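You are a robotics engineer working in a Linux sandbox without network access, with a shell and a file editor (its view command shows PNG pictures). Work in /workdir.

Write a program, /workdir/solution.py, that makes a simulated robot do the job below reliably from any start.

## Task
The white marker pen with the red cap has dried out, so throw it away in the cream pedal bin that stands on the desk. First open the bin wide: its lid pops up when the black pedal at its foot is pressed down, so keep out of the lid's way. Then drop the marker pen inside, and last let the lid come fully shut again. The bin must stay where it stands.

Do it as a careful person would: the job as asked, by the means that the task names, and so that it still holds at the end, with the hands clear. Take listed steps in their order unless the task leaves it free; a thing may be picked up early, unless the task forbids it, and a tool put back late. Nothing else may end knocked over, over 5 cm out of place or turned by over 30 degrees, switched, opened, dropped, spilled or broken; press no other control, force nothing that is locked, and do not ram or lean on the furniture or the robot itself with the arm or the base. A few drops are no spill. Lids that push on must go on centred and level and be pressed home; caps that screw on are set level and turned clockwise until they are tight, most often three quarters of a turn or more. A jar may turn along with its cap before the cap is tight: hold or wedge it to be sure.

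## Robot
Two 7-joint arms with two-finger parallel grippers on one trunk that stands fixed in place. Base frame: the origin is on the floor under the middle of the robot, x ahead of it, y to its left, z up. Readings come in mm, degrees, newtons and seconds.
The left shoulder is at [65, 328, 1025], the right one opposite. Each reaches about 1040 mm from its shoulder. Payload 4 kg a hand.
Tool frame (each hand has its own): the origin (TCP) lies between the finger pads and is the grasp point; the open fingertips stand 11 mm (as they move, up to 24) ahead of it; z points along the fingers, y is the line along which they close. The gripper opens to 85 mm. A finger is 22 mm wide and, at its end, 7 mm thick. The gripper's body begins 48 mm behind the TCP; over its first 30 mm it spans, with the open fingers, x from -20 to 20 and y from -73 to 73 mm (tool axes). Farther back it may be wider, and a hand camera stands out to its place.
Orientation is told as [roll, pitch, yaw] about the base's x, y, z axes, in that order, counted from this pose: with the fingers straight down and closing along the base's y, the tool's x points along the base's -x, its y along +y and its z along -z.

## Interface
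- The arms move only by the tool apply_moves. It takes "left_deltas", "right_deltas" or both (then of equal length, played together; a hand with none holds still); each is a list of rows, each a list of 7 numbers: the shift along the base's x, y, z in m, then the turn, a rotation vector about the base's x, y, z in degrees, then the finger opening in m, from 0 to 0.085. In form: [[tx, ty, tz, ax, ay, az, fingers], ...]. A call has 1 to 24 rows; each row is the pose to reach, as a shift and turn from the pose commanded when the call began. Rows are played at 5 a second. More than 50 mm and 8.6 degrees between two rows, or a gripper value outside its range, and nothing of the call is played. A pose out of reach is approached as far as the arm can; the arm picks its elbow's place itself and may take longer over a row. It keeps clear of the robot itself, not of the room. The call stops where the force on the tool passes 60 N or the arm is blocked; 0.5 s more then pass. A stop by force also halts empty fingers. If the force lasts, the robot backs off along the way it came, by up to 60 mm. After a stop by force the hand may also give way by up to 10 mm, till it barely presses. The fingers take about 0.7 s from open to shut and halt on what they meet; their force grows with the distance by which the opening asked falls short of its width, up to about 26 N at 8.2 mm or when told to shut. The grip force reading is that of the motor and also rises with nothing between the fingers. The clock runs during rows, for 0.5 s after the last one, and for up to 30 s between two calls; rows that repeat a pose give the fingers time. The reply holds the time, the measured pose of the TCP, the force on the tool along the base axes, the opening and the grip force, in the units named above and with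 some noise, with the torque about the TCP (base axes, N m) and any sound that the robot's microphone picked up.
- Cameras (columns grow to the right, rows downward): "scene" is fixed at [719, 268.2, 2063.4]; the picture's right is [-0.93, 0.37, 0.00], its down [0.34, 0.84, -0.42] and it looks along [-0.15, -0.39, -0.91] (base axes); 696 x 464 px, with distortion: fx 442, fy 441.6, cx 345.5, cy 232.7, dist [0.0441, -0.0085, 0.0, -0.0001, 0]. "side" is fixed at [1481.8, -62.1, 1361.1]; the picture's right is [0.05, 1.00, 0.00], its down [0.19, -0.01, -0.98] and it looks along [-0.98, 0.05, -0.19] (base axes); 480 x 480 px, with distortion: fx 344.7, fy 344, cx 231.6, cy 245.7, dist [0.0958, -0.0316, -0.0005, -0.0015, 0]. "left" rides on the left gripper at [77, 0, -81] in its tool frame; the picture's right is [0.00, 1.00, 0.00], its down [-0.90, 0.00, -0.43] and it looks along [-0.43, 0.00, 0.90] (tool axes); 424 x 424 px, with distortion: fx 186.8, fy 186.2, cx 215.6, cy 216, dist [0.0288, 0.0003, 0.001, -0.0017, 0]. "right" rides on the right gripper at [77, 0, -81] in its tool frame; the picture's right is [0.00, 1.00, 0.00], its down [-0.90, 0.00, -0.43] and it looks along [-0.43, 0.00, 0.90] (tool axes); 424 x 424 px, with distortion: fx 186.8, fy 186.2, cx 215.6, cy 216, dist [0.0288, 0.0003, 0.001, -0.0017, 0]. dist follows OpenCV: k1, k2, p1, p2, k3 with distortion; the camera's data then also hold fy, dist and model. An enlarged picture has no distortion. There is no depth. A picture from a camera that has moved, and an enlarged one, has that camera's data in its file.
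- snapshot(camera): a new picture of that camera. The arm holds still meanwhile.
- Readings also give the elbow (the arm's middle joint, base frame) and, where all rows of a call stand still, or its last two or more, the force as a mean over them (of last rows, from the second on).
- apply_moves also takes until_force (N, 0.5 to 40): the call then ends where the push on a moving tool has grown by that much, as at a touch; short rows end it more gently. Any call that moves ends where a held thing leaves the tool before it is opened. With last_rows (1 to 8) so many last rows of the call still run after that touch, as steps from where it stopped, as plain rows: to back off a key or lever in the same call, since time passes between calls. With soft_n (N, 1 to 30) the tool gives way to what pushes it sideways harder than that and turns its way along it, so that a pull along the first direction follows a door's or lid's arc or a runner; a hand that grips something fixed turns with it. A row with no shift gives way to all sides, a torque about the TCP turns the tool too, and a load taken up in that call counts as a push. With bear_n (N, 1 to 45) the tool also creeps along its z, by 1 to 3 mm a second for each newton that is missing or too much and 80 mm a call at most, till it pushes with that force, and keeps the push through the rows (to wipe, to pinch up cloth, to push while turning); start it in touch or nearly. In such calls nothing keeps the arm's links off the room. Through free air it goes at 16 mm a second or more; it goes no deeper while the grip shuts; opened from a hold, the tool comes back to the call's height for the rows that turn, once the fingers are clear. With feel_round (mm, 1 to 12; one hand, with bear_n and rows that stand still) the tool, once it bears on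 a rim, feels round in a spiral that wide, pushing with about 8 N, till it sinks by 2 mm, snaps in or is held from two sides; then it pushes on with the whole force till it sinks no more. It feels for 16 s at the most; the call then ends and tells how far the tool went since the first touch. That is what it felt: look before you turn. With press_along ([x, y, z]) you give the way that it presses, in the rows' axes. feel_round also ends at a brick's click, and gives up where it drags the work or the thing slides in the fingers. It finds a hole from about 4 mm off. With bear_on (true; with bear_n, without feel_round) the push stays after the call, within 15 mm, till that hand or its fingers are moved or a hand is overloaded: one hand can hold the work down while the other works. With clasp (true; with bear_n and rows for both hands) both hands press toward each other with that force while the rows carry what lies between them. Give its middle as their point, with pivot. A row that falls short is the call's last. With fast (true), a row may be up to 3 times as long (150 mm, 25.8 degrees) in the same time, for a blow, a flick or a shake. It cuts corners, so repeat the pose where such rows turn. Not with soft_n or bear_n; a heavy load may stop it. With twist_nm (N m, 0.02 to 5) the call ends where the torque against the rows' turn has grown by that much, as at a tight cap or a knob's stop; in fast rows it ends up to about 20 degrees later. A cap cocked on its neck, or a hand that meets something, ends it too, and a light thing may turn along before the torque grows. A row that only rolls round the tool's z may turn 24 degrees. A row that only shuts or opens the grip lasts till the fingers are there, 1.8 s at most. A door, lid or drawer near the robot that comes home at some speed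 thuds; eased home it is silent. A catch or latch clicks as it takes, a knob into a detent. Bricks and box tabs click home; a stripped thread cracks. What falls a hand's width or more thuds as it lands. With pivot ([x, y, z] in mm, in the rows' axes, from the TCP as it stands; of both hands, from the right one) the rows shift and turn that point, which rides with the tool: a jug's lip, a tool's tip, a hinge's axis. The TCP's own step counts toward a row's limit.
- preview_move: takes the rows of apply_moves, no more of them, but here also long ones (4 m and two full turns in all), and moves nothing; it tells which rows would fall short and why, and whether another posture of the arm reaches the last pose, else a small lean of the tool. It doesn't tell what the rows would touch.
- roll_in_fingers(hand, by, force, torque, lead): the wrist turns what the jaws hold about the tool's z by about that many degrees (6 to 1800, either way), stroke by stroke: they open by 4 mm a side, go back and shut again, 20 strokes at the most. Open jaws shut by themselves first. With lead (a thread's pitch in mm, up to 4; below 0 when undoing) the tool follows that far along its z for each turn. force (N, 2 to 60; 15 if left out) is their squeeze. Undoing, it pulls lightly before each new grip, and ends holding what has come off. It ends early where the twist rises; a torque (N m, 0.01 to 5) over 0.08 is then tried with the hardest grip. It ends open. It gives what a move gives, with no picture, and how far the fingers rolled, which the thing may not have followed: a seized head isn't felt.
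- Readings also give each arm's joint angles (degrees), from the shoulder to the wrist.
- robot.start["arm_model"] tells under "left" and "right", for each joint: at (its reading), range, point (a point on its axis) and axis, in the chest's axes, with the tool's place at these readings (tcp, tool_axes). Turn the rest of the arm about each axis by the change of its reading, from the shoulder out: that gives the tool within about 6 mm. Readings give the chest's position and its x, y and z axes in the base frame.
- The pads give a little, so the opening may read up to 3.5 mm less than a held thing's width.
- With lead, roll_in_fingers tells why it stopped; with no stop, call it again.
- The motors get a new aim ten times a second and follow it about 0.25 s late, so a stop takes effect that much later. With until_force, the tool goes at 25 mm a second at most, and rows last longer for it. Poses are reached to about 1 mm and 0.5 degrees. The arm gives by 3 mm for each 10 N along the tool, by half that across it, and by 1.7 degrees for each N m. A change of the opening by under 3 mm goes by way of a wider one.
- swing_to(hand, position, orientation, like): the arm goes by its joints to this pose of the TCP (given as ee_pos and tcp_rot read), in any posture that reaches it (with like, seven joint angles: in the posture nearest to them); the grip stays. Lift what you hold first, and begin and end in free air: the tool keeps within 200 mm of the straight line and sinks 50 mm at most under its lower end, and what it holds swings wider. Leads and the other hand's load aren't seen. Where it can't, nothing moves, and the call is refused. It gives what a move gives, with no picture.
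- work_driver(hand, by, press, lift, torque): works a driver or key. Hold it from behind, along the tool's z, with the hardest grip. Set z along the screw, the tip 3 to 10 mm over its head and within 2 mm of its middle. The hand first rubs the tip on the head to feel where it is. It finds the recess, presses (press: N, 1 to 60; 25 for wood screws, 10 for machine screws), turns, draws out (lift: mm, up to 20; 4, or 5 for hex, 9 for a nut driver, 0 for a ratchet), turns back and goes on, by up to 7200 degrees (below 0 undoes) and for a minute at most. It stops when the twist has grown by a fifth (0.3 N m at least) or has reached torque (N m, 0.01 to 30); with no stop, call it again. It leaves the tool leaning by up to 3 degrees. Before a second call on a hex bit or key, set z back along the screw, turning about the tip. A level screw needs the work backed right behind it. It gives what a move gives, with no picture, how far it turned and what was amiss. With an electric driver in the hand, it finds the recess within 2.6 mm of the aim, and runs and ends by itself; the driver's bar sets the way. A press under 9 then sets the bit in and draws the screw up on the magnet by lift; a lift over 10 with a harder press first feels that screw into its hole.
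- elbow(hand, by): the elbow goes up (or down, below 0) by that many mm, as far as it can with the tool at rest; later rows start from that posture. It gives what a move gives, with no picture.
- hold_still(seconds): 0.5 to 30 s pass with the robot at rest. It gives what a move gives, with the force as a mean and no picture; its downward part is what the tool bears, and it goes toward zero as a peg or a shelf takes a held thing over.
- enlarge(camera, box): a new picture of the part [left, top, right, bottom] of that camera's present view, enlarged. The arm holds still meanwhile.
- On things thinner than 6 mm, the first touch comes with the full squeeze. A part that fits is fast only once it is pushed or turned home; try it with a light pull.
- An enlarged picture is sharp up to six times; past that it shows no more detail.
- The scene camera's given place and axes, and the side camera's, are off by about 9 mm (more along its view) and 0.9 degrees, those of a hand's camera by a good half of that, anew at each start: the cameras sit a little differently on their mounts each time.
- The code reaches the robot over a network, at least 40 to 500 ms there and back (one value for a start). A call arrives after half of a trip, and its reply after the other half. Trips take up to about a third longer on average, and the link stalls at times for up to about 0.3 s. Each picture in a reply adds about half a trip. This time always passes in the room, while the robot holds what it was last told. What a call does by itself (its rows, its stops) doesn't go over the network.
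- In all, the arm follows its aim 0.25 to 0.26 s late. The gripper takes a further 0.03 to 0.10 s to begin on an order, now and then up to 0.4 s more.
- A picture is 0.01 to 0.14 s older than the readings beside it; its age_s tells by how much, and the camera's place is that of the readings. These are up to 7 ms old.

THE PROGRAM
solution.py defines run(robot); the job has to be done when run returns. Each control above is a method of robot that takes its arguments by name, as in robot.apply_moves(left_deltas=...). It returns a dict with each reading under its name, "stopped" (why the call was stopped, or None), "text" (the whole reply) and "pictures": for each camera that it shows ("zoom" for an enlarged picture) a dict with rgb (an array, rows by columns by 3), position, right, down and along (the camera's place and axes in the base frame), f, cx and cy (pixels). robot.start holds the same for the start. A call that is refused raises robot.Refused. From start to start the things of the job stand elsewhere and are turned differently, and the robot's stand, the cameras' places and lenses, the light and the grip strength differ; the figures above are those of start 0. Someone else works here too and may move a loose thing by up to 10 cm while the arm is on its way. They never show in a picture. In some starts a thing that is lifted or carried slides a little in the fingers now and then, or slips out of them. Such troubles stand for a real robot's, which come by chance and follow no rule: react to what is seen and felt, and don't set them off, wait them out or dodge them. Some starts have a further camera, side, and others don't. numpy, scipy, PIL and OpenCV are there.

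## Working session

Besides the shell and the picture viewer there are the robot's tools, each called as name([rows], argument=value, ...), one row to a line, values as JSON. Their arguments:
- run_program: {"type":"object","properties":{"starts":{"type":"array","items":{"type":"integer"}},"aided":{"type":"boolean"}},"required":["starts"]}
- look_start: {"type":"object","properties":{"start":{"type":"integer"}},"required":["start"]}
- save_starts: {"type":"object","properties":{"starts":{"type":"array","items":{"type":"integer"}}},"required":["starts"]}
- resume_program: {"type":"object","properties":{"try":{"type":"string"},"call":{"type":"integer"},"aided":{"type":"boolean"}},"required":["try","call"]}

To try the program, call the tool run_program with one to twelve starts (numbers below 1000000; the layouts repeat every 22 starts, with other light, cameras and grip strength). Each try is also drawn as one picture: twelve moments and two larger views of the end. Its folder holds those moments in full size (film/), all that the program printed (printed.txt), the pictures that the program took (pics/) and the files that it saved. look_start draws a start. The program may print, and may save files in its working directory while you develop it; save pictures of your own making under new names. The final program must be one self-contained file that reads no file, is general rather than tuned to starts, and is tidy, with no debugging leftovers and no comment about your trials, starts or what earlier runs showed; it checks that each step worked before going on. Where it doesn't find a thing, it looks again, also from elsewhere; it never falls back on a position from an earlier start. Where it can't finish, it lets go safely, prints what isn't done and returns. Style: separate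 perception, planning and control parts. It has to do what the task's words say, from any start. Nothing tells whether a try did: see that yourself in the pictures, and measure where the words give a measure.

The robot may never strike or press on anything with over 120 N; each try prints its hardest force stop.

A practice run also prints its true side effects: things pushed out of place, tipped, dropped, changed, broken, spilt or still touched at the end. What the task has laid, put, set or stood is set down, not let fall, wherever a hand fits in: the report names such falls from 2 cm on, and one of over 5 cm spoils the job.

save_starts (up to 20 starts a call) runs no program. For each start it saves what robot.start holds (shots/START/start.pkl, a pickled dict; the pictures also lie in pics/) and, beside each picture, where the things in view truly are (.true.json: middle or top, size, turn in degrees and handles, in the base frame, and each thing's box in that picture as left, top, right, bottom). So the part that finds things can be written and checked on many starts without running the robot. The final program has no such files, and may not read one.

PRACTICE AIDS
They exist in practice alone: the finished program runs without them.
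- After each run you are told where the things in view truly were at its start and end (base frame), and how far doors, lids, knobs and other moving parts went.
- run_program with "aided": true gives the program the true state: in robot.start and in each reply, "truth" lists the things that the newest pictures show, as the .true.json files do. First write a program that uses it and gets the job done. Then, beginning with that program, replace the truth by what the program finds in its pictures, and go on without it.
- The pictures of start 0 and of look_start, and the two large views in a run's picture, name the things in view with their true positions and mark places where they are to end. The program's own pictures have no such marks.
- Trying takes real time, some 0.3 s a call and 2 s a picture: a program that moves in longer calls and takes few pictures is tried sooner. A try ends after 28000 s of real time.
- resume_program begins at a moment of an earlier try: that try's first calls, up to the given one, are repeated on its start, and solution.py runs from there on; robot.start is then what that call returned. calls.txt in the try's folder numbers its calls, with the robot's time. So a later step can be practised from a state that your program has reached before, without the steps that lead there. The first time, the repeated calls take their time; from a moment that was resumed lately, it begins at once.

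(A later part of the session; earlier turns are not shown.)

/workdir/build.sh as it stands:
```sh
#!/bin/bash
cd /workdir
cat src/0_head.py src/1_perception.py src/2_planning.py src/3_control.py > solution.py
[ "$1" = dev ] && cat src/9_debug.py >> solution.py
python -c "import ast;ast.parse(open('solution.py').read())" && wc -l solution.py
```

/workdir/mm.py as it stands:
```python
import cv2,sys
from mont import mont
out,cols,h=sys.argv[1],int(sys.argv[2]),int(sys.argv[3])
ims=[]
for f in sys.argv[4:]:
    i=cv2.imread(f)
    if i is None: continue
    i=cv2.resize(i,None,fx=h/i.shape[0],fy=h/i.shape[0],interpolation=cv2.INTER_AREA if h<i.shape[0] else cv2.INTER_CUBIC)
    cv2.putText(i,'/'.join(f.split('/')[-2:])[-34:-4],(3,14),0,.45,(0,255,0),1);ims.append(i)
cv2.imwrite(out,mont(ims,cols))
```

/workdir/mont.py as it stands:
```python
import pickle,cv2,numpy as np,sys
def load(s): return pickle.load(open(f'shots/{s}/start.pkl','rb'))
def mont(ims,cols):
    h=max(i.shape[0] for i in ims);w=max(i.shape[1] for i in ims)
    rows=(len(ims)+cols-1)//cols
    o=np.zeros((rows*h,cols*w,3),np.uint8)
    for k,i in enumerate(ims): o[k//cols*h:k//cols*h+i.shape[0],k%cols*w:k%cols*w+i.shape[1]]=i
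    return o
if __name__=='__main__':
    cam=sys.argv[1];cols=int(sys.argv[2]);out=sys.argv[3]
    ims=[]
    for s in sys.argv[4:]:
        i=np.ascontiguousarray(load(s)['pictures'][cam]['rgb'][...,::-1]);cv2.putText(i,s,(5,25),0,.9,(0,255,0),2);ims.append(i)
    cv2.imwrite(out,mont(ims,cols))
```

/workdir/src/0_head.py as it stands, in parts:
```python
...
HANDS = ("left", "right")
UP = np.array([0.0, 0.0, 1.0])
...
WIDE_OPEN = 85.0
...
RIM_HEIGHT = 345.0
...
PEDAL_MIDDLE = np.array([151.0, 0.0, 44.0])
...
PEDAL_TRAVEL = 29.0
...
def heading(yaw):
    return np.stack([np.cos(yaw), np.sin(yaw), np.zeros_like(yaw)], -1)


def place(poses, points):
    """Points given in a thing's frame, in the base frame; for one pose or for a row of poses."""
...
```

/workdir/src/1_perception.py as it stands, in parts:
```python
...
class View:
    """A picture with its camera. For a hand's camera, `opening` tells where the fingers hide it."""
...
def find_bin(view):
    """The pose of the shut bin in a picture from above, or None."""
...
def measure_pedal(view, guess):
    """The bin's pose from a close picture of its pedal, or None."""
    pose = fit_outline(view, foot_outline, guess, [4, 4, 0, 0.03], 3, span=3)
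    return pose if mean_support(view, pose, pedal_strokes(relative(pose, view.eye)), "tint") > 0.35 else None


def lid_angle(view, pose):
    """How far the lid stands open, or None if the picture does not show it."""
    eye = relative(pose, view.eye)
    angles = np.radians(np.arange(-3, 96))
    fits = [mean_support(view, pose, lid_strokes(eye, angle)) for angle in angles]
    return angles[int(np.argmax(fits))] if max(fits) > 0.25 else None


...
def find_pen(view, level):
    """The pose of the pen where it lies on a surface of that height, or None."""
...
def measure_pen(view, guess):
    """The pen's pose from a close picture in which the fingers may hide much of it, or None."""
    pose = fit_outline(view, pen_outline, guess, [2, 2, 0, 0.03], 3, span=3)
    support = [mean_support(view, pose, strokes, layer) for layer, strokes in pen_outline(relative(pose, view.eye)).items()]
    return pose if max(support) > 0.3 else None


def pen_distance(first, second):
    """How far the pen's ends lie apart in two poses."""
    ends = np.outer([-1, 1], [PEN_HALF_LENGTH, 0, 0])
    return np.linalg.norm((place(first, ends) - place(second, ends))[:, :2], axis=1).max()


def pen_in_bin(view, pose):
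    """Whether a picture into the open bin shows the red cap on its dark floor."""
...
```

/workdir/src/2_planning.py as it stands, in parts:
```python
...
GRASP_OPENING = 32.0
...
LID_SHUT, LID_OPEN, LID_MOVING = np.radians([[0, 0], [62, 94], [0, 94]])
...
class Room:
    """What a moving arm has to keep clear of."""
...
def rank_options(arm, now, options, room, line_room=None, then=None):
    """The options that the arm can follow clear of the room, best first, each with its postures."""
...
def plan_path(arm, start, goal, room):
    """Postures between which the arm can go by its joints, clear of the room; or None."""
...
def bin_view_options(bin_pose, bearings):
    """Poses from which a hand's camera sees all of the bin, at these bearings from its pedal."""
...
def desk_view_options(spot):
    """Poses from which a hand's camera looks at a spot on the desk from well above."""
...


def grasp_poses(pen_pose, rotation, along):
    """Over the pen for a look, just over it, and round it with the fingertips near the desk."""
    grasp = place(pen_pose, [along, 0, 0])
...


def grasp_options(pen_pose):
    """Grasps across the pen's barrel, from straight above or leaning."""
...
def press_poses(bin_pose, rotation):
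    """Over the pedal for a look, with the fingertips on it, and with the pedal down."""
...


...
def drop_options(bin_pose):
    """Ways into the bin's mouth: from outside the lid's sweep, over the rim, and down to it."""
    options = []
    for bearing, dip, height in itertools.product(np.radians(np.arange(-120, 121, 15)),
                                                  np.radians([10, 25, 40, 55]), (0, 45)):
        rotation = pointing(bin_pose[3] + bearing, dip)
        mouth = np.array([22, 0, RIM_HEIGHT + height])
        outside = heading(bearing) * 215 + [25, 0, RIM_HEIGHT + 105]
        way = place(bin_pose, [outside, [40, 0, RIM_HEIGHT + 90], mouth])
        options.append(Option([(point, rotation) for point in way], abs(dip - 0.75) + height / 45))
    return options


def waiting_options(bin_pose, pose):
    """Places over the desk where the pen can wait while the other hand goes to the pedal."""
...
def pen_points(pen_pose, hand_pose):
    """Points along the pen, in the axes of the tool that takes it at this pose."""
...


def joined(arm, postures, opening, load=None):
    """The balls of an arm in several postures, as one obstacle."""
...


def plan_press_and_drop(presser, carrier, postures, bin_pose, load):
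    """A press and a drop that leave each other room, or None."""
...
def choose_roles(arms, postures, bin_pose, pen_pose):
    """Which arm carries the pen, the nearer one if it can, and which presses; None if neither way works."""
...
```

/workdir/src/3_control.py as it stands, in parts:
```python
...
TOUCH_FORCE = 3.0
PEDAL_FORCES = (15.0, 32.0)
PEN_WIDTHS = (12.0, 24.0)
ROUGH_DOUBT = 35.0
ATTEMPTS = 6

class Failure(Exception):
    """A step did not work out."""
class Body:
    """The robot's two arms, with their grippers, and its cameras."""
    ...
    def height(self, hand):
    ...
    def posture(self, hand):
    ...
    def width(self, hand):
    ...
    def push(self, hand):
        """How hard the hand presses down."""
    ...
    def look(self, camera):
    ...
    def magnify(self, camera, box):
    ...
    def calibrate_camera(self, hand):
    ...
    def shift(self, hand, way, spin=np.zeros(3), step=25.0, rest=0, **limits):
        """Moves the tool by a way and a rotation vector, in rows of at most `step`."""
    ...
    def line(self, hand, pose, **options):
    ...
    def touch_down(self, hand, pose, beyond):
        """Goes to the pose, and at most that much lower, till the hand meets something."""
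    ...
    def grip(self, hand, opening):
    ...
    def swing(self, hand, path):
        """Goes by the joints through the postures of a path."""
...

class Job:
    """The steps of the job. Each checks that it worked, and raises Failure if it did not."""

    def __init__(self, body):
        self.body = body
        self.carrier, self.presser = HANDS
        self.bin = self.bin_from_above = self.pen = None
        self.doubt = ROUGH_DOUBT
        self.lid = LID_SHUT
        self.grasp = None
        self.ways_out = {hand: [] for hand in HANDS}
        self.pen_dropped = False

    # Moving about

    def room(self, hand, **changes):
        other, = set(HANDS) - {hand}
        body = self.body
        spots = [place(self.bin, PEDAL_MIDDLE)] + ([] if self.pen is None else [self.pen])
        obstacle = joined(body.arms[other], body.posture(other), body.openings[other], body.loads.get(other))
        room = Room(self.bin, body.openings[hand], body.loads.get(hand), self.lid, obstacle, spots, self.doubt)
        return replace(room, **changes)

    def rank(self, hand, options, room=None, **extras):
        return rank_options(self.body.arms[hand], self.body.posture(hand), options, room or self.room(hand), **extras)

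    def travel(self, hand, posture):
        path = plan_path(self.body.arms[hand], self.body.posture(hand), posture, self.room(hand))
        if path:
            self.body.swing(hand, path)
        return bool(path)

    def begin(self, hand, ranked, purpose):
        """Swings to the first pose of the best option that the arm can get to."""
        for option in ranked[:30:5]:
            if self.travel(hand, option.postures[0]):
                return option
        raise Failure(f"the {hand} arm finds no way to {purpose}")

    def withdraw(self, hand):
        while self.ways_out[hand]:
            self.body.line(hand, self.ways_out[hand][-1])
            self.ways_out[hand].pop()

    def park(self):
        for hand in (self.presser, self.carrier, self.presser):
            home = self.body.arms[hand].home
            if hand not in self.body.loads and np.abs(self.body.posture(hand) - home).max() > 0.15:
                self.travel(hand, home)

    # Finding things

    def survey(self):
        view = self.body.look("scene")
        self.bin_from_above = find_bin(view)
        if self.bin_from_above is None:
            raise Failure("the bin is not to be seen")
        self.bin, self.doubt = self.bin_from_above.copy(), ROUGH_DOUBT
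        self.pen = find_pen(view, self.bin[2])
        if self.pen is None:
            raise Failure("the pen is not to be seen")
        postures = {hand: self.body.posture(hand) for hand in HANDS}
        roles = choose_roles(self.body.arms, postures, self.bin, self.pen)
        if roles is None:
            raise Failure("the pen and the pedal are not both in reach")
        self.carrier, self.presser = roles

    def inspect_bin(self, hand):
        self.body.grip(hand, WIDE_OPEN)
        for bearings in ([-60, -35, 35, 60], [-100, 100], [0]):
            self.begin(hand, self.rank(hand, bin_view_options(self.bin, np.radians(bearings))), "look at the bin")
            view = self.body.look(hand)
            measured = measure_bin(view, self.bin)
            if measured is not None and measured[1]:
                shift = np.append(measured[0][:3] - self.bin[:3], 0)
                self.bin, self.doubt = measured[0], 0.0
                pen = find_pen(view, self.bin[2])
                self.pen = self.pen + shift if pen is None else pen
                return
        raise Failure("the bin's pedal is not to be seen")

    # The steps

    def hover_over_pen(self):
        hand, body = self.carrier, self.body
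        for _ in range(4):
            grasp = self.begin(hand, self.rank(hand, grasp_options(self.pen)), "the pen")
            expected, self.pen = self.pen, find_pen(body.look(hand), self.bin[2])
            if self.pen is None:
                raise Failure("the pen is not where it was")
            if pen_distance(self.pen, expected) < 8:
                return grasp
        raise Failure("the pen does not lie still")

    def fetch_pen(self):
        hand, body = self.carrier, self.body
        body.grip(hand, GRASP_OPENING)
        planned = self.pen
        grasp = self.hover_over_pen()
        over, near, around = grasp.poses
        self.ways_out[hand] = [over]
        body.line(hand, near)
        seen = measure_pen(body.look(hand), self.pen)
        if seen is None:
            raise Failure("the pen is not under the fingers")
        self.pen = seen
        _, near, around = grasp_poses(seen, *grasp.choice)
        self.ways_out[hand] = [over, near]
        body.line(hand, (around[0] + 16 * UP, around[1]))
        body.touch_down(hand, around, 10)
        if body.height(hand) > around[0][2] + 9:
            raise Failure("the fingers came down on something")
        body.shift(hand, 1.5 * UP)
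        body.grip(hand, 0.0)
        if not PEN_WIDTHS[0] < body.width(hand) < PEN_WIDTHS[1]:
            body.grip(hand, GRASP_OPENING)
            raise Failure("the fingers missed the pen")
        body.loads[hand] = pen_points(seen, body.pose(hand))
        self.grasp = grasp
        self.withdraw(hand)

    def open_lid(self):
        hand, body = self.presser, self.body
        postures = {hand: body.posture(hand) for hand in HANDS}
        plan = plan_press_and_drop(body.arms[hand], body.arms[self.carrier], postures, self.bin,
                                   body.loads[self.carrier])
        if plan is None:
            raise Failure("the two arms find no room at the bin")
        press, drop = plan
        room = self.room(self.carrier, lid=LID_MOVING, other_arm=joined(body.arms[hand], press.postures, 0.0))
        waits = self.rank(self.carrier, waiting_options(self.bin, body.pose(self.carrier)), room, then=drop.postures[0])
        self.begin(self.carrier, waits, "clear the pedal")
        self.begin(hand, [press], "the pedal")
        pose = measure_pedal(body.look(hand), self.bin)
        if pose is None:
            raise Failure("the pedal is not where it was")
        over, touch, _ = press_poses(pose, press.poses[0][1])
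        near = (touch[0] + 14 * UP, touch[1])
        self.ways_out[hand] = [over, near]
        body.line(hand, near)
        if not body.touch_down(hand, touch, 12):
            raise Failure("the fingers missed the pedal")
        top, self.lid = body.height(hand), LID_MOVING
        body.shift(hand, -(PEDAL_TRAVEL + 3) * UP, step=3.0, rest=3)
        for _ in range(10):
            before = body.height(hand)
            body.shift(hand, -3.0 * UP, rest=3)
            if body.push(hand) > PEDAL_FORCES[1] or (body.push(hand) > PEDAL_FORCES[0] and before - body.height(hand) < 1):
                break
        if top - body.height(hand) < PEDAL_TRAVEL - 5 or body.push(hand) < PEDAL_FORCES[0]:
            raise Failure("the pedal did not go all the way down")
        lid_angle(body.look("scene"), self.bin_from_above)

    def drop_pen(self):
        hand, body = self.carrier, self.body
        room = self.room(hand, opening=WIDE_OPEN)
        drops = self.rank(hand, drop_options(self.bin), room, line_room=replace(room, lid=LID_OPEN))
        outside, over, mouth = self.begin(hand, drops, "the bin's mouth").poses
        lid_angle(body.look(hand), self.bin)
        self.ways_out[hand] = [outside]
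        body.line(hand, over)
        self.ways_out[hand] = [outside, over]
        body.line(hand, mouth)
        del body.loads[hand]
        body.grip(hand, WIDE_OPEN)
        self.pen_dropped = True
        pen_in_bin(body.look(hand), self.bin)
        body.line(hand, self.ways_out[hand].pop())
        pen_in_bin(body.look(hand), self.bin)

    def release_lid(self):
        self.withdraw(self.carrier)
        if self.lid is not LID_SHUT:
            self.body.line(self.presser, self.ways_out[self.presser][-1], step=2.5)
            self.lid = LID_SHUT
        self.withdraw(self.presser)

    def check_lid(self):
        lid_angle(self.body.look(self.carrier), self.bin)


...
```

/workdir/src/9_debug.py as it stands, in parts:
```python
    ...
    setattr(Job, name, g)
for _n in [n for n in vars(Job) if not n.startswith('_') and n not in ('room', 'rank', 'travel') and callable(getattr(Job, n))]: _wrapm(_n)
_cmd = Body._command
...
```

View /workdir/v/a.png

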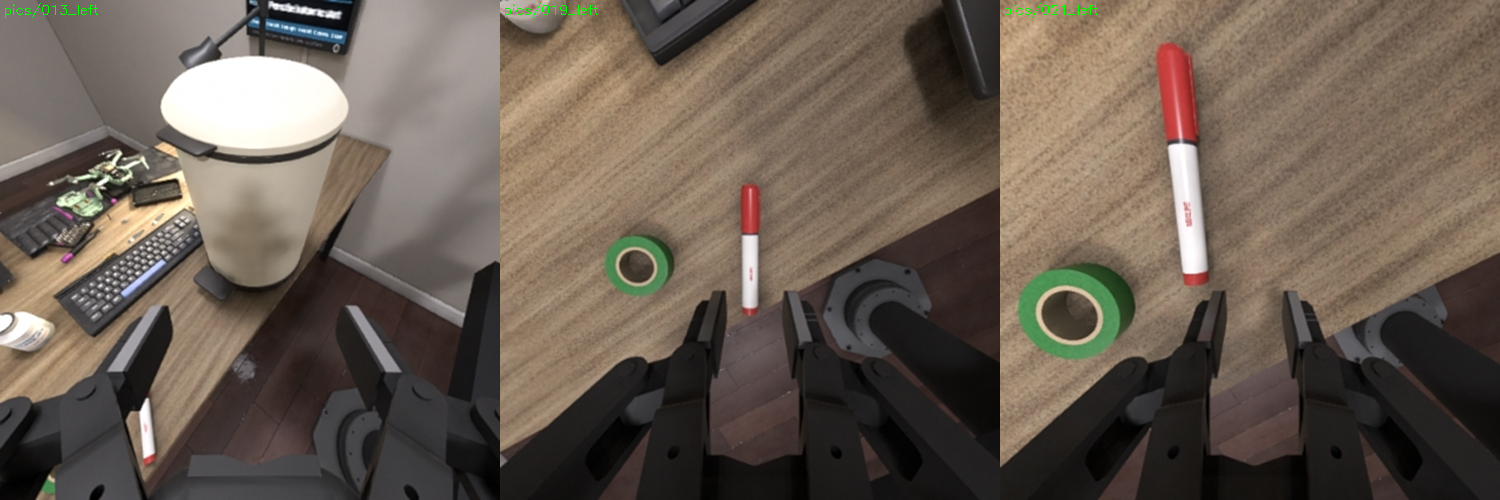

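```bash
cd /workdir && python - <<'E'
p='/workdir/src/3_control.py';s=open(p).read()
i=s.index('class Job:')
s=s[:i]+'''class Job:
    """The steps of the job. Each checks that it worked, and raises Failure if it did not."""

    def __init__(self, body):
        self.body = body
        self.carrier, self.presser = HANDS
        self.bin = self.bin_from_above = self.pen = self.grasp = None
        self.bin_measured = False
        self.lid = LID_SHUT
        self.ways_out = {hand: [] for hand in HANDS}

    @property
    def holds_pen(self):
        return self.carrier in self.body.loads

    # Moving about

    def room(self, hand, **changes):
        body, (other,) = self.body, set(HANDS) - {hand}
        spots = [place(self.bin, PEDAL_MIDDLE)] + ([] if self.pen is None else [self.pen])
        other_arm = joined(body.arms[other], body.posture(other), body.openings[other], body.loads.get(other))
        return replace(Room(self.bin, body.openings[hand], body.loads.get(hand), self.lid, other_arm, spots,
                            0.0 if self.bin_measured else ROUGH_DOUBT), **changes)

    def rank(self, hand, options, room=None, **extras):
        arm, now = self.body.arms[hand], self.body.posture(hand)
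        return rank_options(arm, now, options, room or self.room(hand), **extras)

    def travel(self, hand, posture):
        """Swings to the posture if there is a clear way, and tells whether there was."""
        path = plan_path(self.body.arms[hand], self.body.posture(hand), posture, self.room(hand))
        if path:
            self.body.swing(hand, path)
        return bool(path)

    def begin(self, hand, ranked):
        """Swings to the first pose of the best option that the arm can get to; None if there is none."""
        return next((option for option in ranked[::6] if self.travel(hand, option.postures[0])), None)

    def advance(self, hand, pose, **options):
        """Goes on in a line and notes the way back."""
        self.ways_out[hand].append(self.body.pose(hand))
        return self.body.line(hand, pose, **options)

    def withdraw(self, hand, step=25.0):
        while self.ways_out[hand]:
            self.body.line(hand, self.ways_out[hand].pop(), step=step)

    def park(self):
        """Takes the empty hands home. Where one is in the other's way, it goes first."""
        for hand in (self.presser, self.carrier, self.presser):
            home = self.body.arms[hand].home
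            if hand not in self.body.loads and np.abs(self.body.posture(hand) - home).max() > 0.15:
                self.travel(hand, home)

    # Finding things

    def spot_bin(self):
        for camera in ["scene"] + self.body.fixed_cameras:
            pose = find_bin(self.body.look(camera))
            if pose is not None:
                self.bin = self.bin_from_above = pose
                return
        raise Failure("the bin is not to be seen")

    def measure_bin(self):
        """Takes a nearer look at the bin, from other sides too if need be."""
        for hand, bearings in itertools.product(HANDS, ([-60, -35, 35, 60], [0], [-100, 100])):
            if hand in self.body.loads:
                continue
            self.body.grip(hand, WIDE_OPEN)
            if self.begin(hand, self.rank(hand, bin_view_options(self.bin, np.radians(bearings)))):
                pose, pedal_seen = measure_bin(self.body.look(hand), self.bin) or (self.bin, False)
                if self.pen is not None:
                    self.pen[:3] += pose[:3] - self.bin[:3]
                self.bin, self.bin_measured = pose, pedal_seen
                if pedal_seen:
                    return
        raise Failure("the bin's pedal is not to be seen")

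    def pen_views(self):
        """Ever more thorough looks at the desk, each with the bin's pose as that camera has it."""
        body = self.body
        if self.pen is not None:
            yield body.look(self.carrier), self.bin
            if self.begin(self.carrier, self.rank(self.carrier, desk_view_options(self.pen[:3]))):
                yield body.look(self.carrier), self.bin
        self.park()
        scene = body.look("scene")
        yield scene, self.bin_from_above
        for corner in itertools.product((0, 0.25, 0.5), repeat=2):
            box = np.append(corner, np.add(corner, 0.5)) * np.tile(scene.size, 2)
            yield View(body.magnify("scene", box)), self.bin_from_above
        for bearing in np.radians([0, 45, -45, 90, -90]):
            spot = place(self.bin, 300 * heading(bearing))
            for hand in (self.carrier, self.presser):
                if self.begin(hand, self.rank(hand, desk_view_options(spot))):
                    yield body.look(hand), self.bin
                    break

    def locate_pen(self):
        for view, bin_there in self.pen_views():
            pose = find_pen(view, bin_there[2])
            if pose is not None:
                self.pen = pose + np.append(self.bin[:3] - bin_there[:3], 0)
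                return
        raise Failure("the pen is not to be seen")

    def share_out(self):
        postures = {hand: self.body.posture(hand) for hand in HANDS}
        roles = choose_roles(self.body.arms, postures, self.bin, self.pen)
        if roles is None:
            raise Failure("the pen and the pedal are not both in reach")
        self.carrier, self.presser = roles

    # The steps

    def approach_pen(self):
        """Brings the open fingers just over the pen, which may be moved meanwhile; gives the grasp."""
        hand, body = self.carrier, self.body
        body.grip(hand, GRASP_OPENING)
        for _ in range(5):
            grasp = self.begin(hand, self.rank(hand, grasp_options(self.pen)))
            if grasp is None:
                raise Failure("the arm finds no way to the pen")
            planned = self.pen
            self.locate_pen()
            if pen_distance(self.pen, planned) > 20 or np.linalg.norm(body.pose(hand)[0] - grasp.poses[0][0]) > 20:
                continue
            self.advance(hand, grasp_poses(self.pen, *grasp.choice)[1])
            pose = measure_pen(body.look(hand), self.pen)
            if pose is not None:
                self.pen = pose
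                return replace(grasp, poses=grasp_poses(pose, *grasp.choice))
            self.withdraw(hand)
            self.locate_pen()
        raise Failure("the pen does not lie still")

    def fetch_pen(self):
        hand, body = self.carrier, self.body
        self.grasp = self.approach_pen()
        position, rotation = self.grasp.poses[-1]
        self.advance(hand, (position + 24 * UP, rotation))
        body.touch_down(hand, (position, rotation), 10)
        if body.height(hand) > position[2] + 9:
            raise Failure("the fingers came down on something")
        body.shift(hand, 1.5 * UP)
        body.grip(hand, 0.0)
        if not PEN_WIDTHS[0] < body.width(hand) < PEN_WIDTHS[1]:
            body.grip(hand, GRASP_OPENING)
            raise Failure("the fingers missed the pen")
        body.loads[hand] = pen_points(self.pen, body.pose(hand))
        self.withdraw(hand)

    def approach_pedal(self):
        """Takes the pen out of the way and the other hand over the pedal; gives the pose that touches it."""
        body, presser, carrier = self.body, self.presser, self.carrier
        body.grip(presser, 0.0)
        postures = {hand: body.posture(hand) for hand in HANDS}
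        plan = plan_press_and_drop(body.arms[presser], body.arms[carrier], postures, self.bin, body.loads[carrier])
        if plan is None:
            raise Failure("the two arms find no room at the bin")
        press, drop = plan
        room = self.room(carrier, lid=LID_MOVING, other_arm=joined(body.arms[presser], press.postures, 0.0))
        waits = self.rank(carrier, waiting_options(self.bin, body.pose(carrier)), room, then=drop.postures[0])
        if not (self.begin(carrier, waits) and self.begin(presser, [press])):
            raise Failure("the arm finds no way to the pedal")
        pose = measure_pedal(body.look(presser), self.bin)
        if pose is None:
            self.bin_measured = False
            raise Failure("the pedal is not where it was")
        return press_poses(pose, press.poses[0][1])[1]

    def open_lid(self):
        hand, body = self.presser, self.body
        position, rotation = self.approach_pedal()
        blocked = self.advance(hand, (position + 14 * UP, rotation), until_force=2 * TOUCH_FORCE)
        self.ways_out[hand].append(body.pose(hand))
        if blocked or not body.touch_down(hand, (position, rotation), 12):
            self.bin_measured = False
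            raise Failure("the fingers missed the pedal")
        top, self.lid = body.height(hand), LID_MOVING
        body.shift(hand, -(PEDAL_TRAVEL + 3) * UP, step=3.0, rest=3)
        for _ in range(10):
            before = body.height(hand)
            body.shift(hand, -3.0 * UP, rest=3)
            if body.push(hand) > (PEDAL_FORCES[0] if before - body.height(hand) < 1 else PEDAL_FORCES[1]):
                break
        self.pedal_down = body.height(hand)
        if top - self.pedal_down < PEDAL_TRAVEL - 5 or body.push(hand) < PEDAL_FORCES[0]:
            raise Failure("the pedal did not go all the way down")
        lid_angle(body.look("scene"), self.bin_from_above)

    def drop_pen(self):
        hand, body = self.carrier, self.body
        room = self.room(hand, opening=WIDE_OPEN)
        drop = self.begin(hand, self.rank(hand, drop_options(self.bin), room, line_room=replace(room, lid=LID_OPEN)))
        if drop is None:
            raise Failure("the arm finds no way to the bin's mouth")
        lid_angle(body.look(hand), self.bin)
        for pose in drop.poses[1:]:
            self.advance(hand, pose)
        del body.loads[hand]
        body.grip(hand, WIDE_OPEN)
        pen_in_bin(body.look(hand), self.bin)
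        body.line(hand, self.ways_out[hand].pop())
        pen_in_bin(body.look(hand), self.bin)

    def back_off(self):
        """Takes the pen's hand out of the lid's way, eases the pedal up, and leaves it."""
        self.withdraw(self.carrier)
        if self.lid is not LID_SHUT:
            self.body.line(self.presser, self.ways_out[self.presser].pop(), step=2.5)
            self.lid = LID_SHUT
        self.withdraw(self.presser)

    def check_lid(self):
        lid_angle(self.body.look(self.carrier), self.bin)


def throw_pen_away(job):
    if not job.bin_measured:
        job.spot_bin()
        job.measure_bin()
    if not job.holds_pen:
        job.locate_pen()
        job.share_out()
        job.fetch_pen()
    job.open_lid()
    job.drop_pen()


def run(robot):
    body = Body(robot)
    job = Job(body)
    for hand in HANDS:
        body.calibrate_camera(hand)
    for _ in range(ATTEMPTS):
        try:
            throw_pen_away(job)
            break
        except Failure as failure:
            print(f"Setback: {failure}.")
            job.back_off()
            job.park()
    job.back_off()
    job.check_lid()
    job.park()
'''
s=s.replace("ATTEMPTS = 6","ATTEMPTS = 3")
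open(p,'w').write(s)
p='/workdir/src/2_planning.py';s=open(p).read()
s=s.replace("outside = heading(bearing) * 215 + [25, 0, RIM_HEIGHT + 105]","outside = [245, 0, RIM_HEIGHT + 105]")
open(p,'w').write(s)
p='/workdir/src/9_debug.py';s=open(p).read()
s=s.replace("('room', 'rank', 'travel')","('room', 'rank', 'travel', 'begin', 'advance', 'withdraw')")
open(p,'w').write(s)
E
./build.sh dev
cat > lg.sh <<'E'
#!/bin/bash
# lg.sh run_dir : compact log
sed 's/pedal bin //g; s/marker //g' $1/log.txt | grep -v rank_options | cut -c1-${2:-200}
E
chmod +x lg.sh
```

```text
1156 solution.py
```

run_program(starts=[5], aided=true)

```text
start 5: the program ran to its end; ended at 153 s after 66 calls; force stops 0; side effects: none; picture: runs/010_start5/film.png
truly, at the start (base frame, mm): pedal bin lid middle [680.0, -99.0, 1113.0], turned to -0.0 degrees (shut 0.0, open 94.0); marker pen middle [615.0, 293.0, 759.0], turned -29.0 degrees
truly, at the end (base frame, mm): pedal bin lid middle [680.0, -99.0, 1113.0], turned to -0.0 degrees (shut 0.0, open 94.0); marker pen middle [700.0, -130.0, 783.0], turned 113.0 degrees
truly, parts that move: pedal bin lid turns from 0 (shut) to 94 (open) degrees: -0 at the start, -0 to 68.2 on the way, -0 at the end; pedal turns from 0 (shut) to 6 (open) degrees: -0 at the start, -0 to 6.5 on the way, -0 at the end; ctrl key slides from 0 (shut) to 3 (open) mm: -0 at the start, -0 to -0 on the way, -0 at the end; fn key slides from 0 (shut) to 3 (open) mm: -0 at the start, -0 to -0 on the way, -0 at the end; alt key slides from 0 (shut) to 3 (open) mm: -0 at the start, -0 to -0 on the way, -0 at the end; shift key slides from 0 (shut) to 3 (open) mm: -0 at the start, -0 to -0 on the way, -0 at the end; z key slides from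 0 (shut) to 3 (open) mm: -0 at the start, -0 to -0 on the way, -0 at the end; x key slides from 0 (shut) to 3 (open) mm: -0 at the start, -0 to -0 on the way, -0 at the end
```

```bash
cd /workdir && ./lg.sh runs/010_start5 | sed 's/q \[[^]]*\]//' | cut -c1-190
```

```text
  t 1.9 l line [373.8, 335.6, 1129.2] F [-0.3, -0.3, 0.9] w 0.0   | other z 1129.3 F -0.2   [('lid', -0.0), ('pen', ([615.0, 293.0, 759.0], -29.0))]
   camera_offset -> [ 2.6 -0.2  6.3] [1.2s]
  t 5.2 r line [373.4, -335.3, 1129.3] F [0.1, 0.7, -0.4] w 0.2   | other z 1129.2 F -1.0   [('lid', -0.0), ('pen', ([615.0, 293.0, 759.0], -29.0))]
   camera_offset -> [ 0.4 -3.4 -2.1] [1.2s]
## spot_bin [] t 5.2
   find_bin #1 -> [ 665. -103.  755.   90.] [1.9s]
## measure_bin [] t 5.2
  t 10.9 l line [373.8, 335.6, 1129.2] F [-0.3, -0.1, -0.1] w 85.2   | other z 1129.3 F -0.2   [('lid', -0.0), ('pen', ([615.0, 293.0, 759.0], -29.0))]
   plan_path -> [[101, -31, 69, 99, 19, 74, 108], [97, -34, 72, 111, 4, 43, 78], [95, -35, 72, 124, -10, 17, 50]] [0.7s]
  t 15.0 l swing [421.4, 259.6, 1117.8] F [0.4, 0.3, 0.2] w 85.2   dq 1 | other z 1129.2 F 0.0   [('lid', -0.0), ('pen', ([615.0, 293.0, 759.0], -29.0))]
  t 17.5 l swing [468.4, 192.0, 1123.8] F [-0.6, -0.4, -0.7] w 85.2   dq 1 | other z 1129.3 F -0.4   [('lid', -0.0), ('pen', ([615.0, 293.0, 759.0], -29.0))]
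  t 19.7 l swing [484.3, 157.7, 1127.6] F [0.0, -0.1, 0.1] w 85.2   dq 1 | other z 1129.3 F -0.4   [('lid', -0.0), ('pen', ([615.0, 293.0, 759.0], -29.0))]
   measure_bin #2 -> ([ 681.5 -103.   752.    89.4], True) [1.1s]
## locate_pen [] t 19.7
## pen_views [] t 19.7
## park [] t 19.7
   plan_path -> [[97, -33, 70, 111, 8, 41, 82], [103, -33, 67, 100, 21, 69, 113], [109, -33, 67, 93, 31, 100, 139]] [0.7s]
  t 24.2 l swing [476.6, 187.5, 1128.8] F [0.3, -0.4, -0.9] w 85.2   dq 2 | other z 1129.3 F -0.3   [('lid', -0.0), ('pen', ([615.0, 293.0, 759.0], -29.0))]
  t 26.7 l swing [444.7, 238.1, 1129.2] F [-0.1, 0.8, 0.3] w 85.2   dq 1 | other z 1129.3 F 0.5   [('lid', -0.0), ('pen', ([615.0, 293.0, 759.0], -29.0))]
  t 29.2 l swing [374.5, 335.4, 1129.0] F [0.1, 0.5, 0.4] w 85.2   dq 0 | other z 1129.3 F -0.9   [('lid', -0.0), ('pen', ([615.0, 293.0, 759.0], -29.0))]
   find_pen #3 -> [595.8 291.3 764.  -29.9] [0.2s]
## share_out [] t 29.2
   plan_press_and_drop -> (opt c5.8 q[49, 64, -16, 44, 62, 79, -102], opt c3.1 q[135, -63, 73, 79, 43, 48, 23]) [3.8s]
   choose_roles -> (left, right) [5.3s]
## fetch_pen [] t 29.2
## approach_pen [] t 29.2
  t 36.8 l line [374.0, 335.5, 1128.9] F [-0.1, -1.6, 0.6] w 31.7   | other z 1129.3 F -0.5   [('lid', -0.0), ('pen', ([615.0, 293.0, 759.0], -29.0))]
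   plan_path -> [[135, -64, 92, 98, 70, 71, 157]] [0.0s]
  t 41.5 l swing [599.1, 299.1, 892.5] F [0.4, -0.3, -0.5] w 31.7   dq 1 | other z 1129.3 F -0.1   [('lid', -0.0), ('pen', ([615.0, 293.0, 759.0], -29.0))]
## locate_pen [] t 41.5
## pen_views [] t 41.5
   find_pen #4 -> [613.  295.1 761.  -30.3] [0.2s]
  t 43.4 l line [609.2, 296.7, 810.6] F [-0.4, 0.1, -0.1] w 31.7   | other z 1129.3 F 0.6   [('lid', -0.0), ('pen', ([615.0, 293.0, 759.0], -29.0))]
   measure_pen #5 -> [613.5 294.6 761.  -30.3] [0.1s]
  t 44.7 l line [610.2, 296.7, 803.7] F [1.1, 0.8, -0.2] w 31.7   | other z 1129.3 F 0.5   [('lid', -0.0), ('pen', ([615.0, 293.0, 759.0], -29.0))]
  t 48.0 l line [609.7, 297.2, 775.4] F [-1.3, 0.0, 0.8] w 31.7   | other z 1129.3 F 0.6 stopped in row 13 (left hand): the force on the tool changed by as much as w
  t 48.9 l line [610.7, 296.7, 776.5] F [-0.4, 0.2, 0.6] w 31.7   | other z 1129.3 F -0.3   [('lid', -0.0), ('pen', ([615.0, 293.0, 759.0], -29.0))]
  t 50.5 l line [610.7, 296.8, 776.6] F [0.1, 0.7, 0.4] w 16.6   | other z 1129.3 F -0.1   [('lid', -0.0), ('pen', ([615.0, 293.0, 759.0], -30.0))]
  t 51.6 l line [608.2, 297.7, 810.0] F [0.7, -0.3, -0.5] w 16.6   | other z 1129.3 F -0.8   [('lid', -0.0), ('pen', ([613.0, 294.0, 793.0], -30.0))]
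  t 53.1 l line [598.8, 298.3, 893.3] F [-0.1, -0.5, -0.5] w 16.6   | other z 1129.3 F -0.9   [('lid', -0.0), ('pen', ([603.0, 294.0, 876.0], -30.0))]
## open_lid [] t 53.1
## approach_pedal [] t 53.1
  t 54.3 r line [373.4, -335.3, 1129.3] F [0.2, 0.3, 0.5] w 0.2   | other z 892.7 F 0.3   [('lid', -0.0), ('pen', ([603.0, 294.0, 875.0], -30.0))]
   plan_press_and_drop -> (opt c5.8 q[49, 64, -16, 44, 62, 79, -102], opt c2.9 q[135, -63, 73, 79, 43, 48, 23]) [3.3s]
   plan_path -> [[140, -68, 89, 69, 66, 84, 15]] [0.0s]
  t 61.9 l swing [626.4, 312.1, 907.3] F [0.0, 1.0, 0.0] w 16.6   dq 0 | other z 1129.3 F -0.5   [('lid', -0.0), ('pen', ([632.0, 309.0, 890.0], 10.0))]
  t 64.5 l swing [650.2, 326.6, 919.5] F [-0.6, -0.2, -0.8] w 16.6   dq 1 | other z 1129.3 F 0.7   [('lid', -0.0), ('pen', ([656.0, 324.0, 902.0], 49.0))]
  t 67.2 l swing [669.9, 341.8, 931.6] F [0.3, -1.2, -0.2] w 16.6   dq 1 | other z 1129.3 F 0.2   [('lid', -0.0), ('pen', ([675.0, 340.0, 914.0], 90.0))]
  t 69.8 l swing [685.9, 356.8, 942.0] F [-0.2, 0.4, 0.1] w 16.6   dq 2 | other z 1129.3 F -0.1   [('lid', -0.0), ('pen', ([689.0, 355.0, 924.0], 135.0))]
   plan_path -> [[49, 64, -16, 44, 62, 79, -102]] [0.0s]
  t 72.5 r swing [396.1, -289.5, 1241.8] F [-0.2, 0.4, 0.7] w 0.2   dq 4 | other z 942.0 F -0.2   [('lid', -0.0), ('pen', ([689.0, 355.0, 924.0], 135.0))]
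  t 75.4 r swing [411.5, -197.2, 1315.1] F [-0.4, 0.3, 0.3] w 0.2   dq 1 | other z 942.0 F -0.9   [('lid', -0.0), ('pen', ([689.0, 355.0, 924.0], 134.0))]
  t 78.2 r swing [444.8, -76.0, 1318.3] F [0.4, -0.2, -0.1] w 0.2   dq 1 | other z 942.0 F -0.2   [('lid', -0.0), ('pen', ([689.0, 355.0, 924.0], 134.0))]
  t 81.0 r swing [505.9, 34.3, 1240.8] F [0.2, 0.3, 1.4] w 0.2   dq 0 | other z 942.0 F 0.9   [('lid', -0.0), ('pen', ([689.0, 355.0, 924.0], 134.0))]
  t 83.8 r swing [582.0, 98.9, 1096.5] F [0.5, -0.8, 0.3] w 0.2   dq 1 | other z 942.0 F -0.1   [('lid', -0.0), ('pen', ([689.0, 355.0, 924.0], 134.0))]
  t 86.6 r swing [650.8, 100.6, 912.7] F [0.3, -0.3, -0.4] w 0.2   dq 1 | other z 942.0 F -0.1   [('lid', -0.0), ('pen', ([689.0, 355.0, 924.0], 134.0))]
   measure_pedal #6 -> [ 687.5 -105.   752.    91.2] [0.2s]
  t 91.5 r line [675.3, 53.3, 834.4] F [0.2, -0.4, -0.3] w 0.2   | other z 942.0 F -0.6   [('lid', -0.0), ('pen', ([689.0, 355.0, 924.0], 134.0))]
  t 94.0 r line [676.8, 54.1, 818.2] F [0.1, 0.2, 0.4] w 0.2   | other z 942.0 F 0.1 stopped in row 9 (right hand): the force on the tool changed by as much as was ask
  t 97.5 r line [676.9, 53.7, 793.7] F [-1.9, -0.5, 6.8] w 0.2   | other z 942.2 F -0.1  ['heard: click'] [('lid', 60.4), ('pen', ([689.0, 355.0, 924.0], 134.0))]
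  t 98.9 r line [677.0, 53.6, 790.7] F [-3.0, -2.4, 9.2] w 0.2   | other z 942.2 F 0.0   [('lid', 68.2), ('pen', ([689.0, 355.0, 924.0], 134.0))]
  t 100.4 r line [677.0, 53.7, 790.7] F [-4.0, -3.7, 12.8] w 0.2   | other z 942.2 F -0.8   [('lid', 68.2), ('pen', ([689.0, 355.0, 924.0], 134.0))]
  t 101.9 r line [677.0, 53.7, 790.6] F [-6.1, -3.9, 17.6] w 0.2   | other z 942.4 F -0.2   [('lid', 68.2), ('pen', ([689.0, 355.0, 924.0], 134.0))]
   lid_angle #7 -> 69.0 deg [0.4s]
## drop_pen [] t 101.9
   plan_path -> [[135, -64, 72, 79, 44, 49, 22]] [0.0s]
  t 107.7 l swing [683.4, 141.6, 1201.9] F [-0.3, -0.9, 0.4] w 16.6   dq 1 | other z 790.6 F 17.8   [('lid', 68.2), ('pen', ([693.0, 128.0, 1193.0], 121.0))]
   lid_angle #8 -> None [0.4s]
  t 110.8 l line [682.3, -63.3, 1187.9] F [0.5, -0.4, -0.9] w 16.6   | other z 790.6 F 16.7   [('lid', 68.2), ('pen', ([691.0, -77.0, 1179.0], 118.0))]
  t 111.9 l line [681.4, -80.7, 1139.1] F [-0.5, 0.7, 0.0] w 16.6   | other z 790.6 F 17.4   [('lid', 68.2), ('pen', ([691.0, -94.0, 1130.0], 120.0))]
  t 113.8 l line [681.7, -80.6, 1139.1] F [-0.6, 0.0, -0.2] w 85.3   | other z 790.6 F 17.8  ['heard: thud'] [('lid', 68.2), ('pen', ([700.0, -130.0, 783.0], 113.0))]
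   pen_in_bin #9 -> False [0.0s]
  t 115.3 l line [683.7, -63.2, 1188.7] F [1.0, 0.7, 0.4] w 85.3   | other z 790.6 F 16.8   [('lid', 68.2), ('pen', ([700.0, -130.0, 783.0], 113.0))]
   pen_in_bin #10 -> True [0.0s]
## back_off [] t 115.3
  t 118.0 l line [682.0, 142.0, 1201.5] F [-1.0, 0.0, -0.9] w 85.3   | other z 790.6 F 17.0   [('lid', 68.2), ('pen', ([700.0, -130.0, 783.0], 113.0))]
  t 122.3 r line [674.8, 52.9, 820.8] F [0.3, 0.8, 0.7] w 0.2   | other z 1201.6 F 1.1  ['heard: thud'] [('lid', -0.0), ('pen', ([700.0, -130.0, 783.0], 113.0))]
  t 124.0 r line [650.9, 99.4, 912.6] F [-0.2, -0.4, -0.4] w 0.2   | other z 1201.6 F 0.2   [('lid', -0.0), ('pen', ([700.0, -130.0, 783.0], 113.0))]
## check_lid [] t 124.0
   lid_angle #11 -> 0.0 deg [0.4s]
## park [] t 124.0
   plan_path -> [[65, 34, 16, 85, 36, 71, -27], [87, -8, 40, 105, 35, 76, 28], [117, -42, 60, 93, 37, 107, 128]] [2.0s]
  t 129.4 r swing [575.5, 49.0, 966.1] F [0.2, -1.1, 0.1] w 0.2   dq 1 | other z 1201.6 F -0.1   [('lid', -0.0), ('pen', ([700.0, -130.0, 783.0], 113.0))]
  t 132.1 r swing [498.3, -58.9, 1001.1] F [0.4, 0.9, 0.0] w 0.2   dq 2 | other z 1201.6 F -0.5   [('lid', -0.0), ('pen', ([700.0, -130.0, 783.0], 113.0))]
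  t 134.4 r swing [450.7, -136.0, 1107.7] F [0.4, -0.4, 0.5] w 0.2   dq 2 | other z 1201.6 F 0.5   [('lid', -0.0), ('pen', ([700.0, -130.0, 783.0], 113.0))]
  t 136.7 r swing [403.0, -228.7, 1126.0] F [0.6, -0.1, 0.8] w 0.2   dq 6 | other z 1201.6 F 0.7   [('lid', -0.0), ('pen', ([700.0, -130.0, 783.0], 113.0))]
  t 139.3 r swing [386.7, -263.8, 1153.8] F [0.4, 0.0, -0.2] w 0.2   dq 4 | other z 1201.7 F -0.1   [('lid', -0.0), ('pen', ([700.0, -130.0, 783.0], 113.0))]
  t 141.8 r swing [376.4, -302.3, 1152.9] F [0.6, 0.7, 0.2] w 0.2   dq 1 | other z 1201.7 F 1.4   [('lid', -0.0), ('pen', ([700.0, -130.0, 783.0], 113.0))]
  t 144.3 r swing [373.8, -334.9, 1129.1] F [-0.5, -0.6, -0.2] w 0.2   dq 0 | other z 1201.7 F -0.1   [('lid', -0.0), ('pen', ([700.0, -130.0, 783.0], 113.0))]
   plan_path -> [[109, -33, 67, 93, 31, 100, 139]] [0.0s]
  t 147.2 l swing [587.8, 195.2, 1172.3] F [-0.8, -0.7, 0.5] w 85.3   dq 1 | other z 1129.2 F -0.1   [('lid', -0.0), ('pen', ([700.0, -130.0, 783.0], 113.0))]
  t 149.9 l swing [485.0, 262.6, 1141.0] F [-0.5, -0.2, -0.1] w 85.3   dq 1 | other z 1129.2 F 0.2   [('lid', -0.0), ('pen', ([700.0, -130.0, 783.0], 113.0))]
  t 152.7 l swing [374.6, 335.6, 1128.4] F [0.1, -0.3, 0.5] w 85.3   dq 0 | other z 1129.2 F -0.4   [('lid', -0.0), ('pen', ([700.0, -130.0, 783.0], 113.0))]
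```

View /workdir/runs/010_start5/film.png

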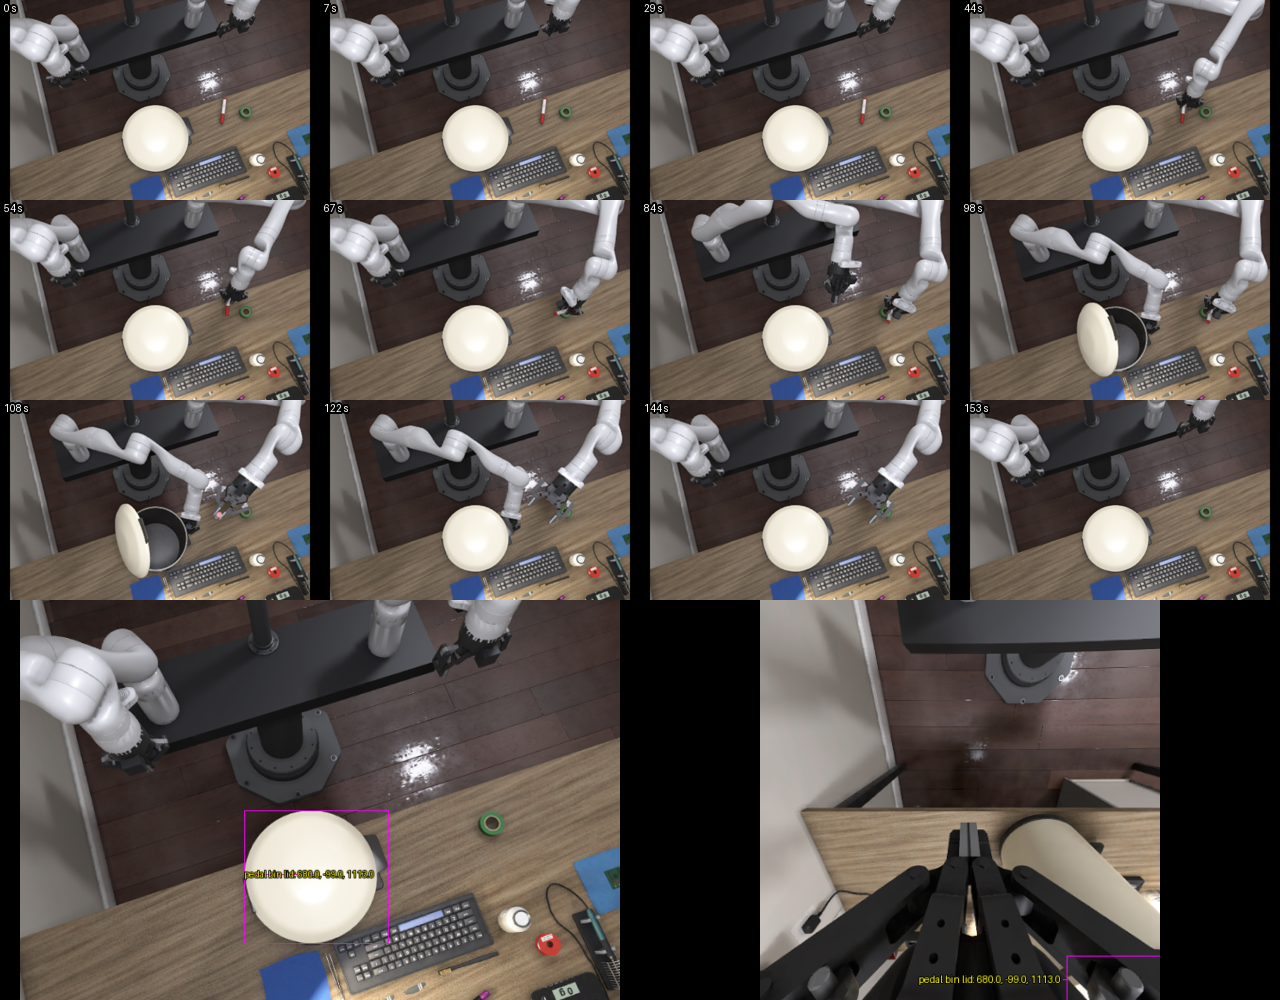

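```bash
cd /workdir && ls runs/010_start5/pics/*.png | tail -10; python mm.py v/a.png 4 400 $(ls runs/010_start5/pics/0*.png | tail -8)
```

```text
runs/010_start5/pics/012_left.png
runs/010_start5/pics/017_scene.png
runs/010_start5/pics/021_left.png
runs/010_start5/pics/024_left.png
runs/010_start5/pics/049_right.png
runs/010_start5/pics/058_scene.png
runs/010_start5/pics/061_left.png
runs/010_start5/pics/066_left.png
runs/010_start5/pics/068_left.png
runs/010_start5/pics/073_left.png
```

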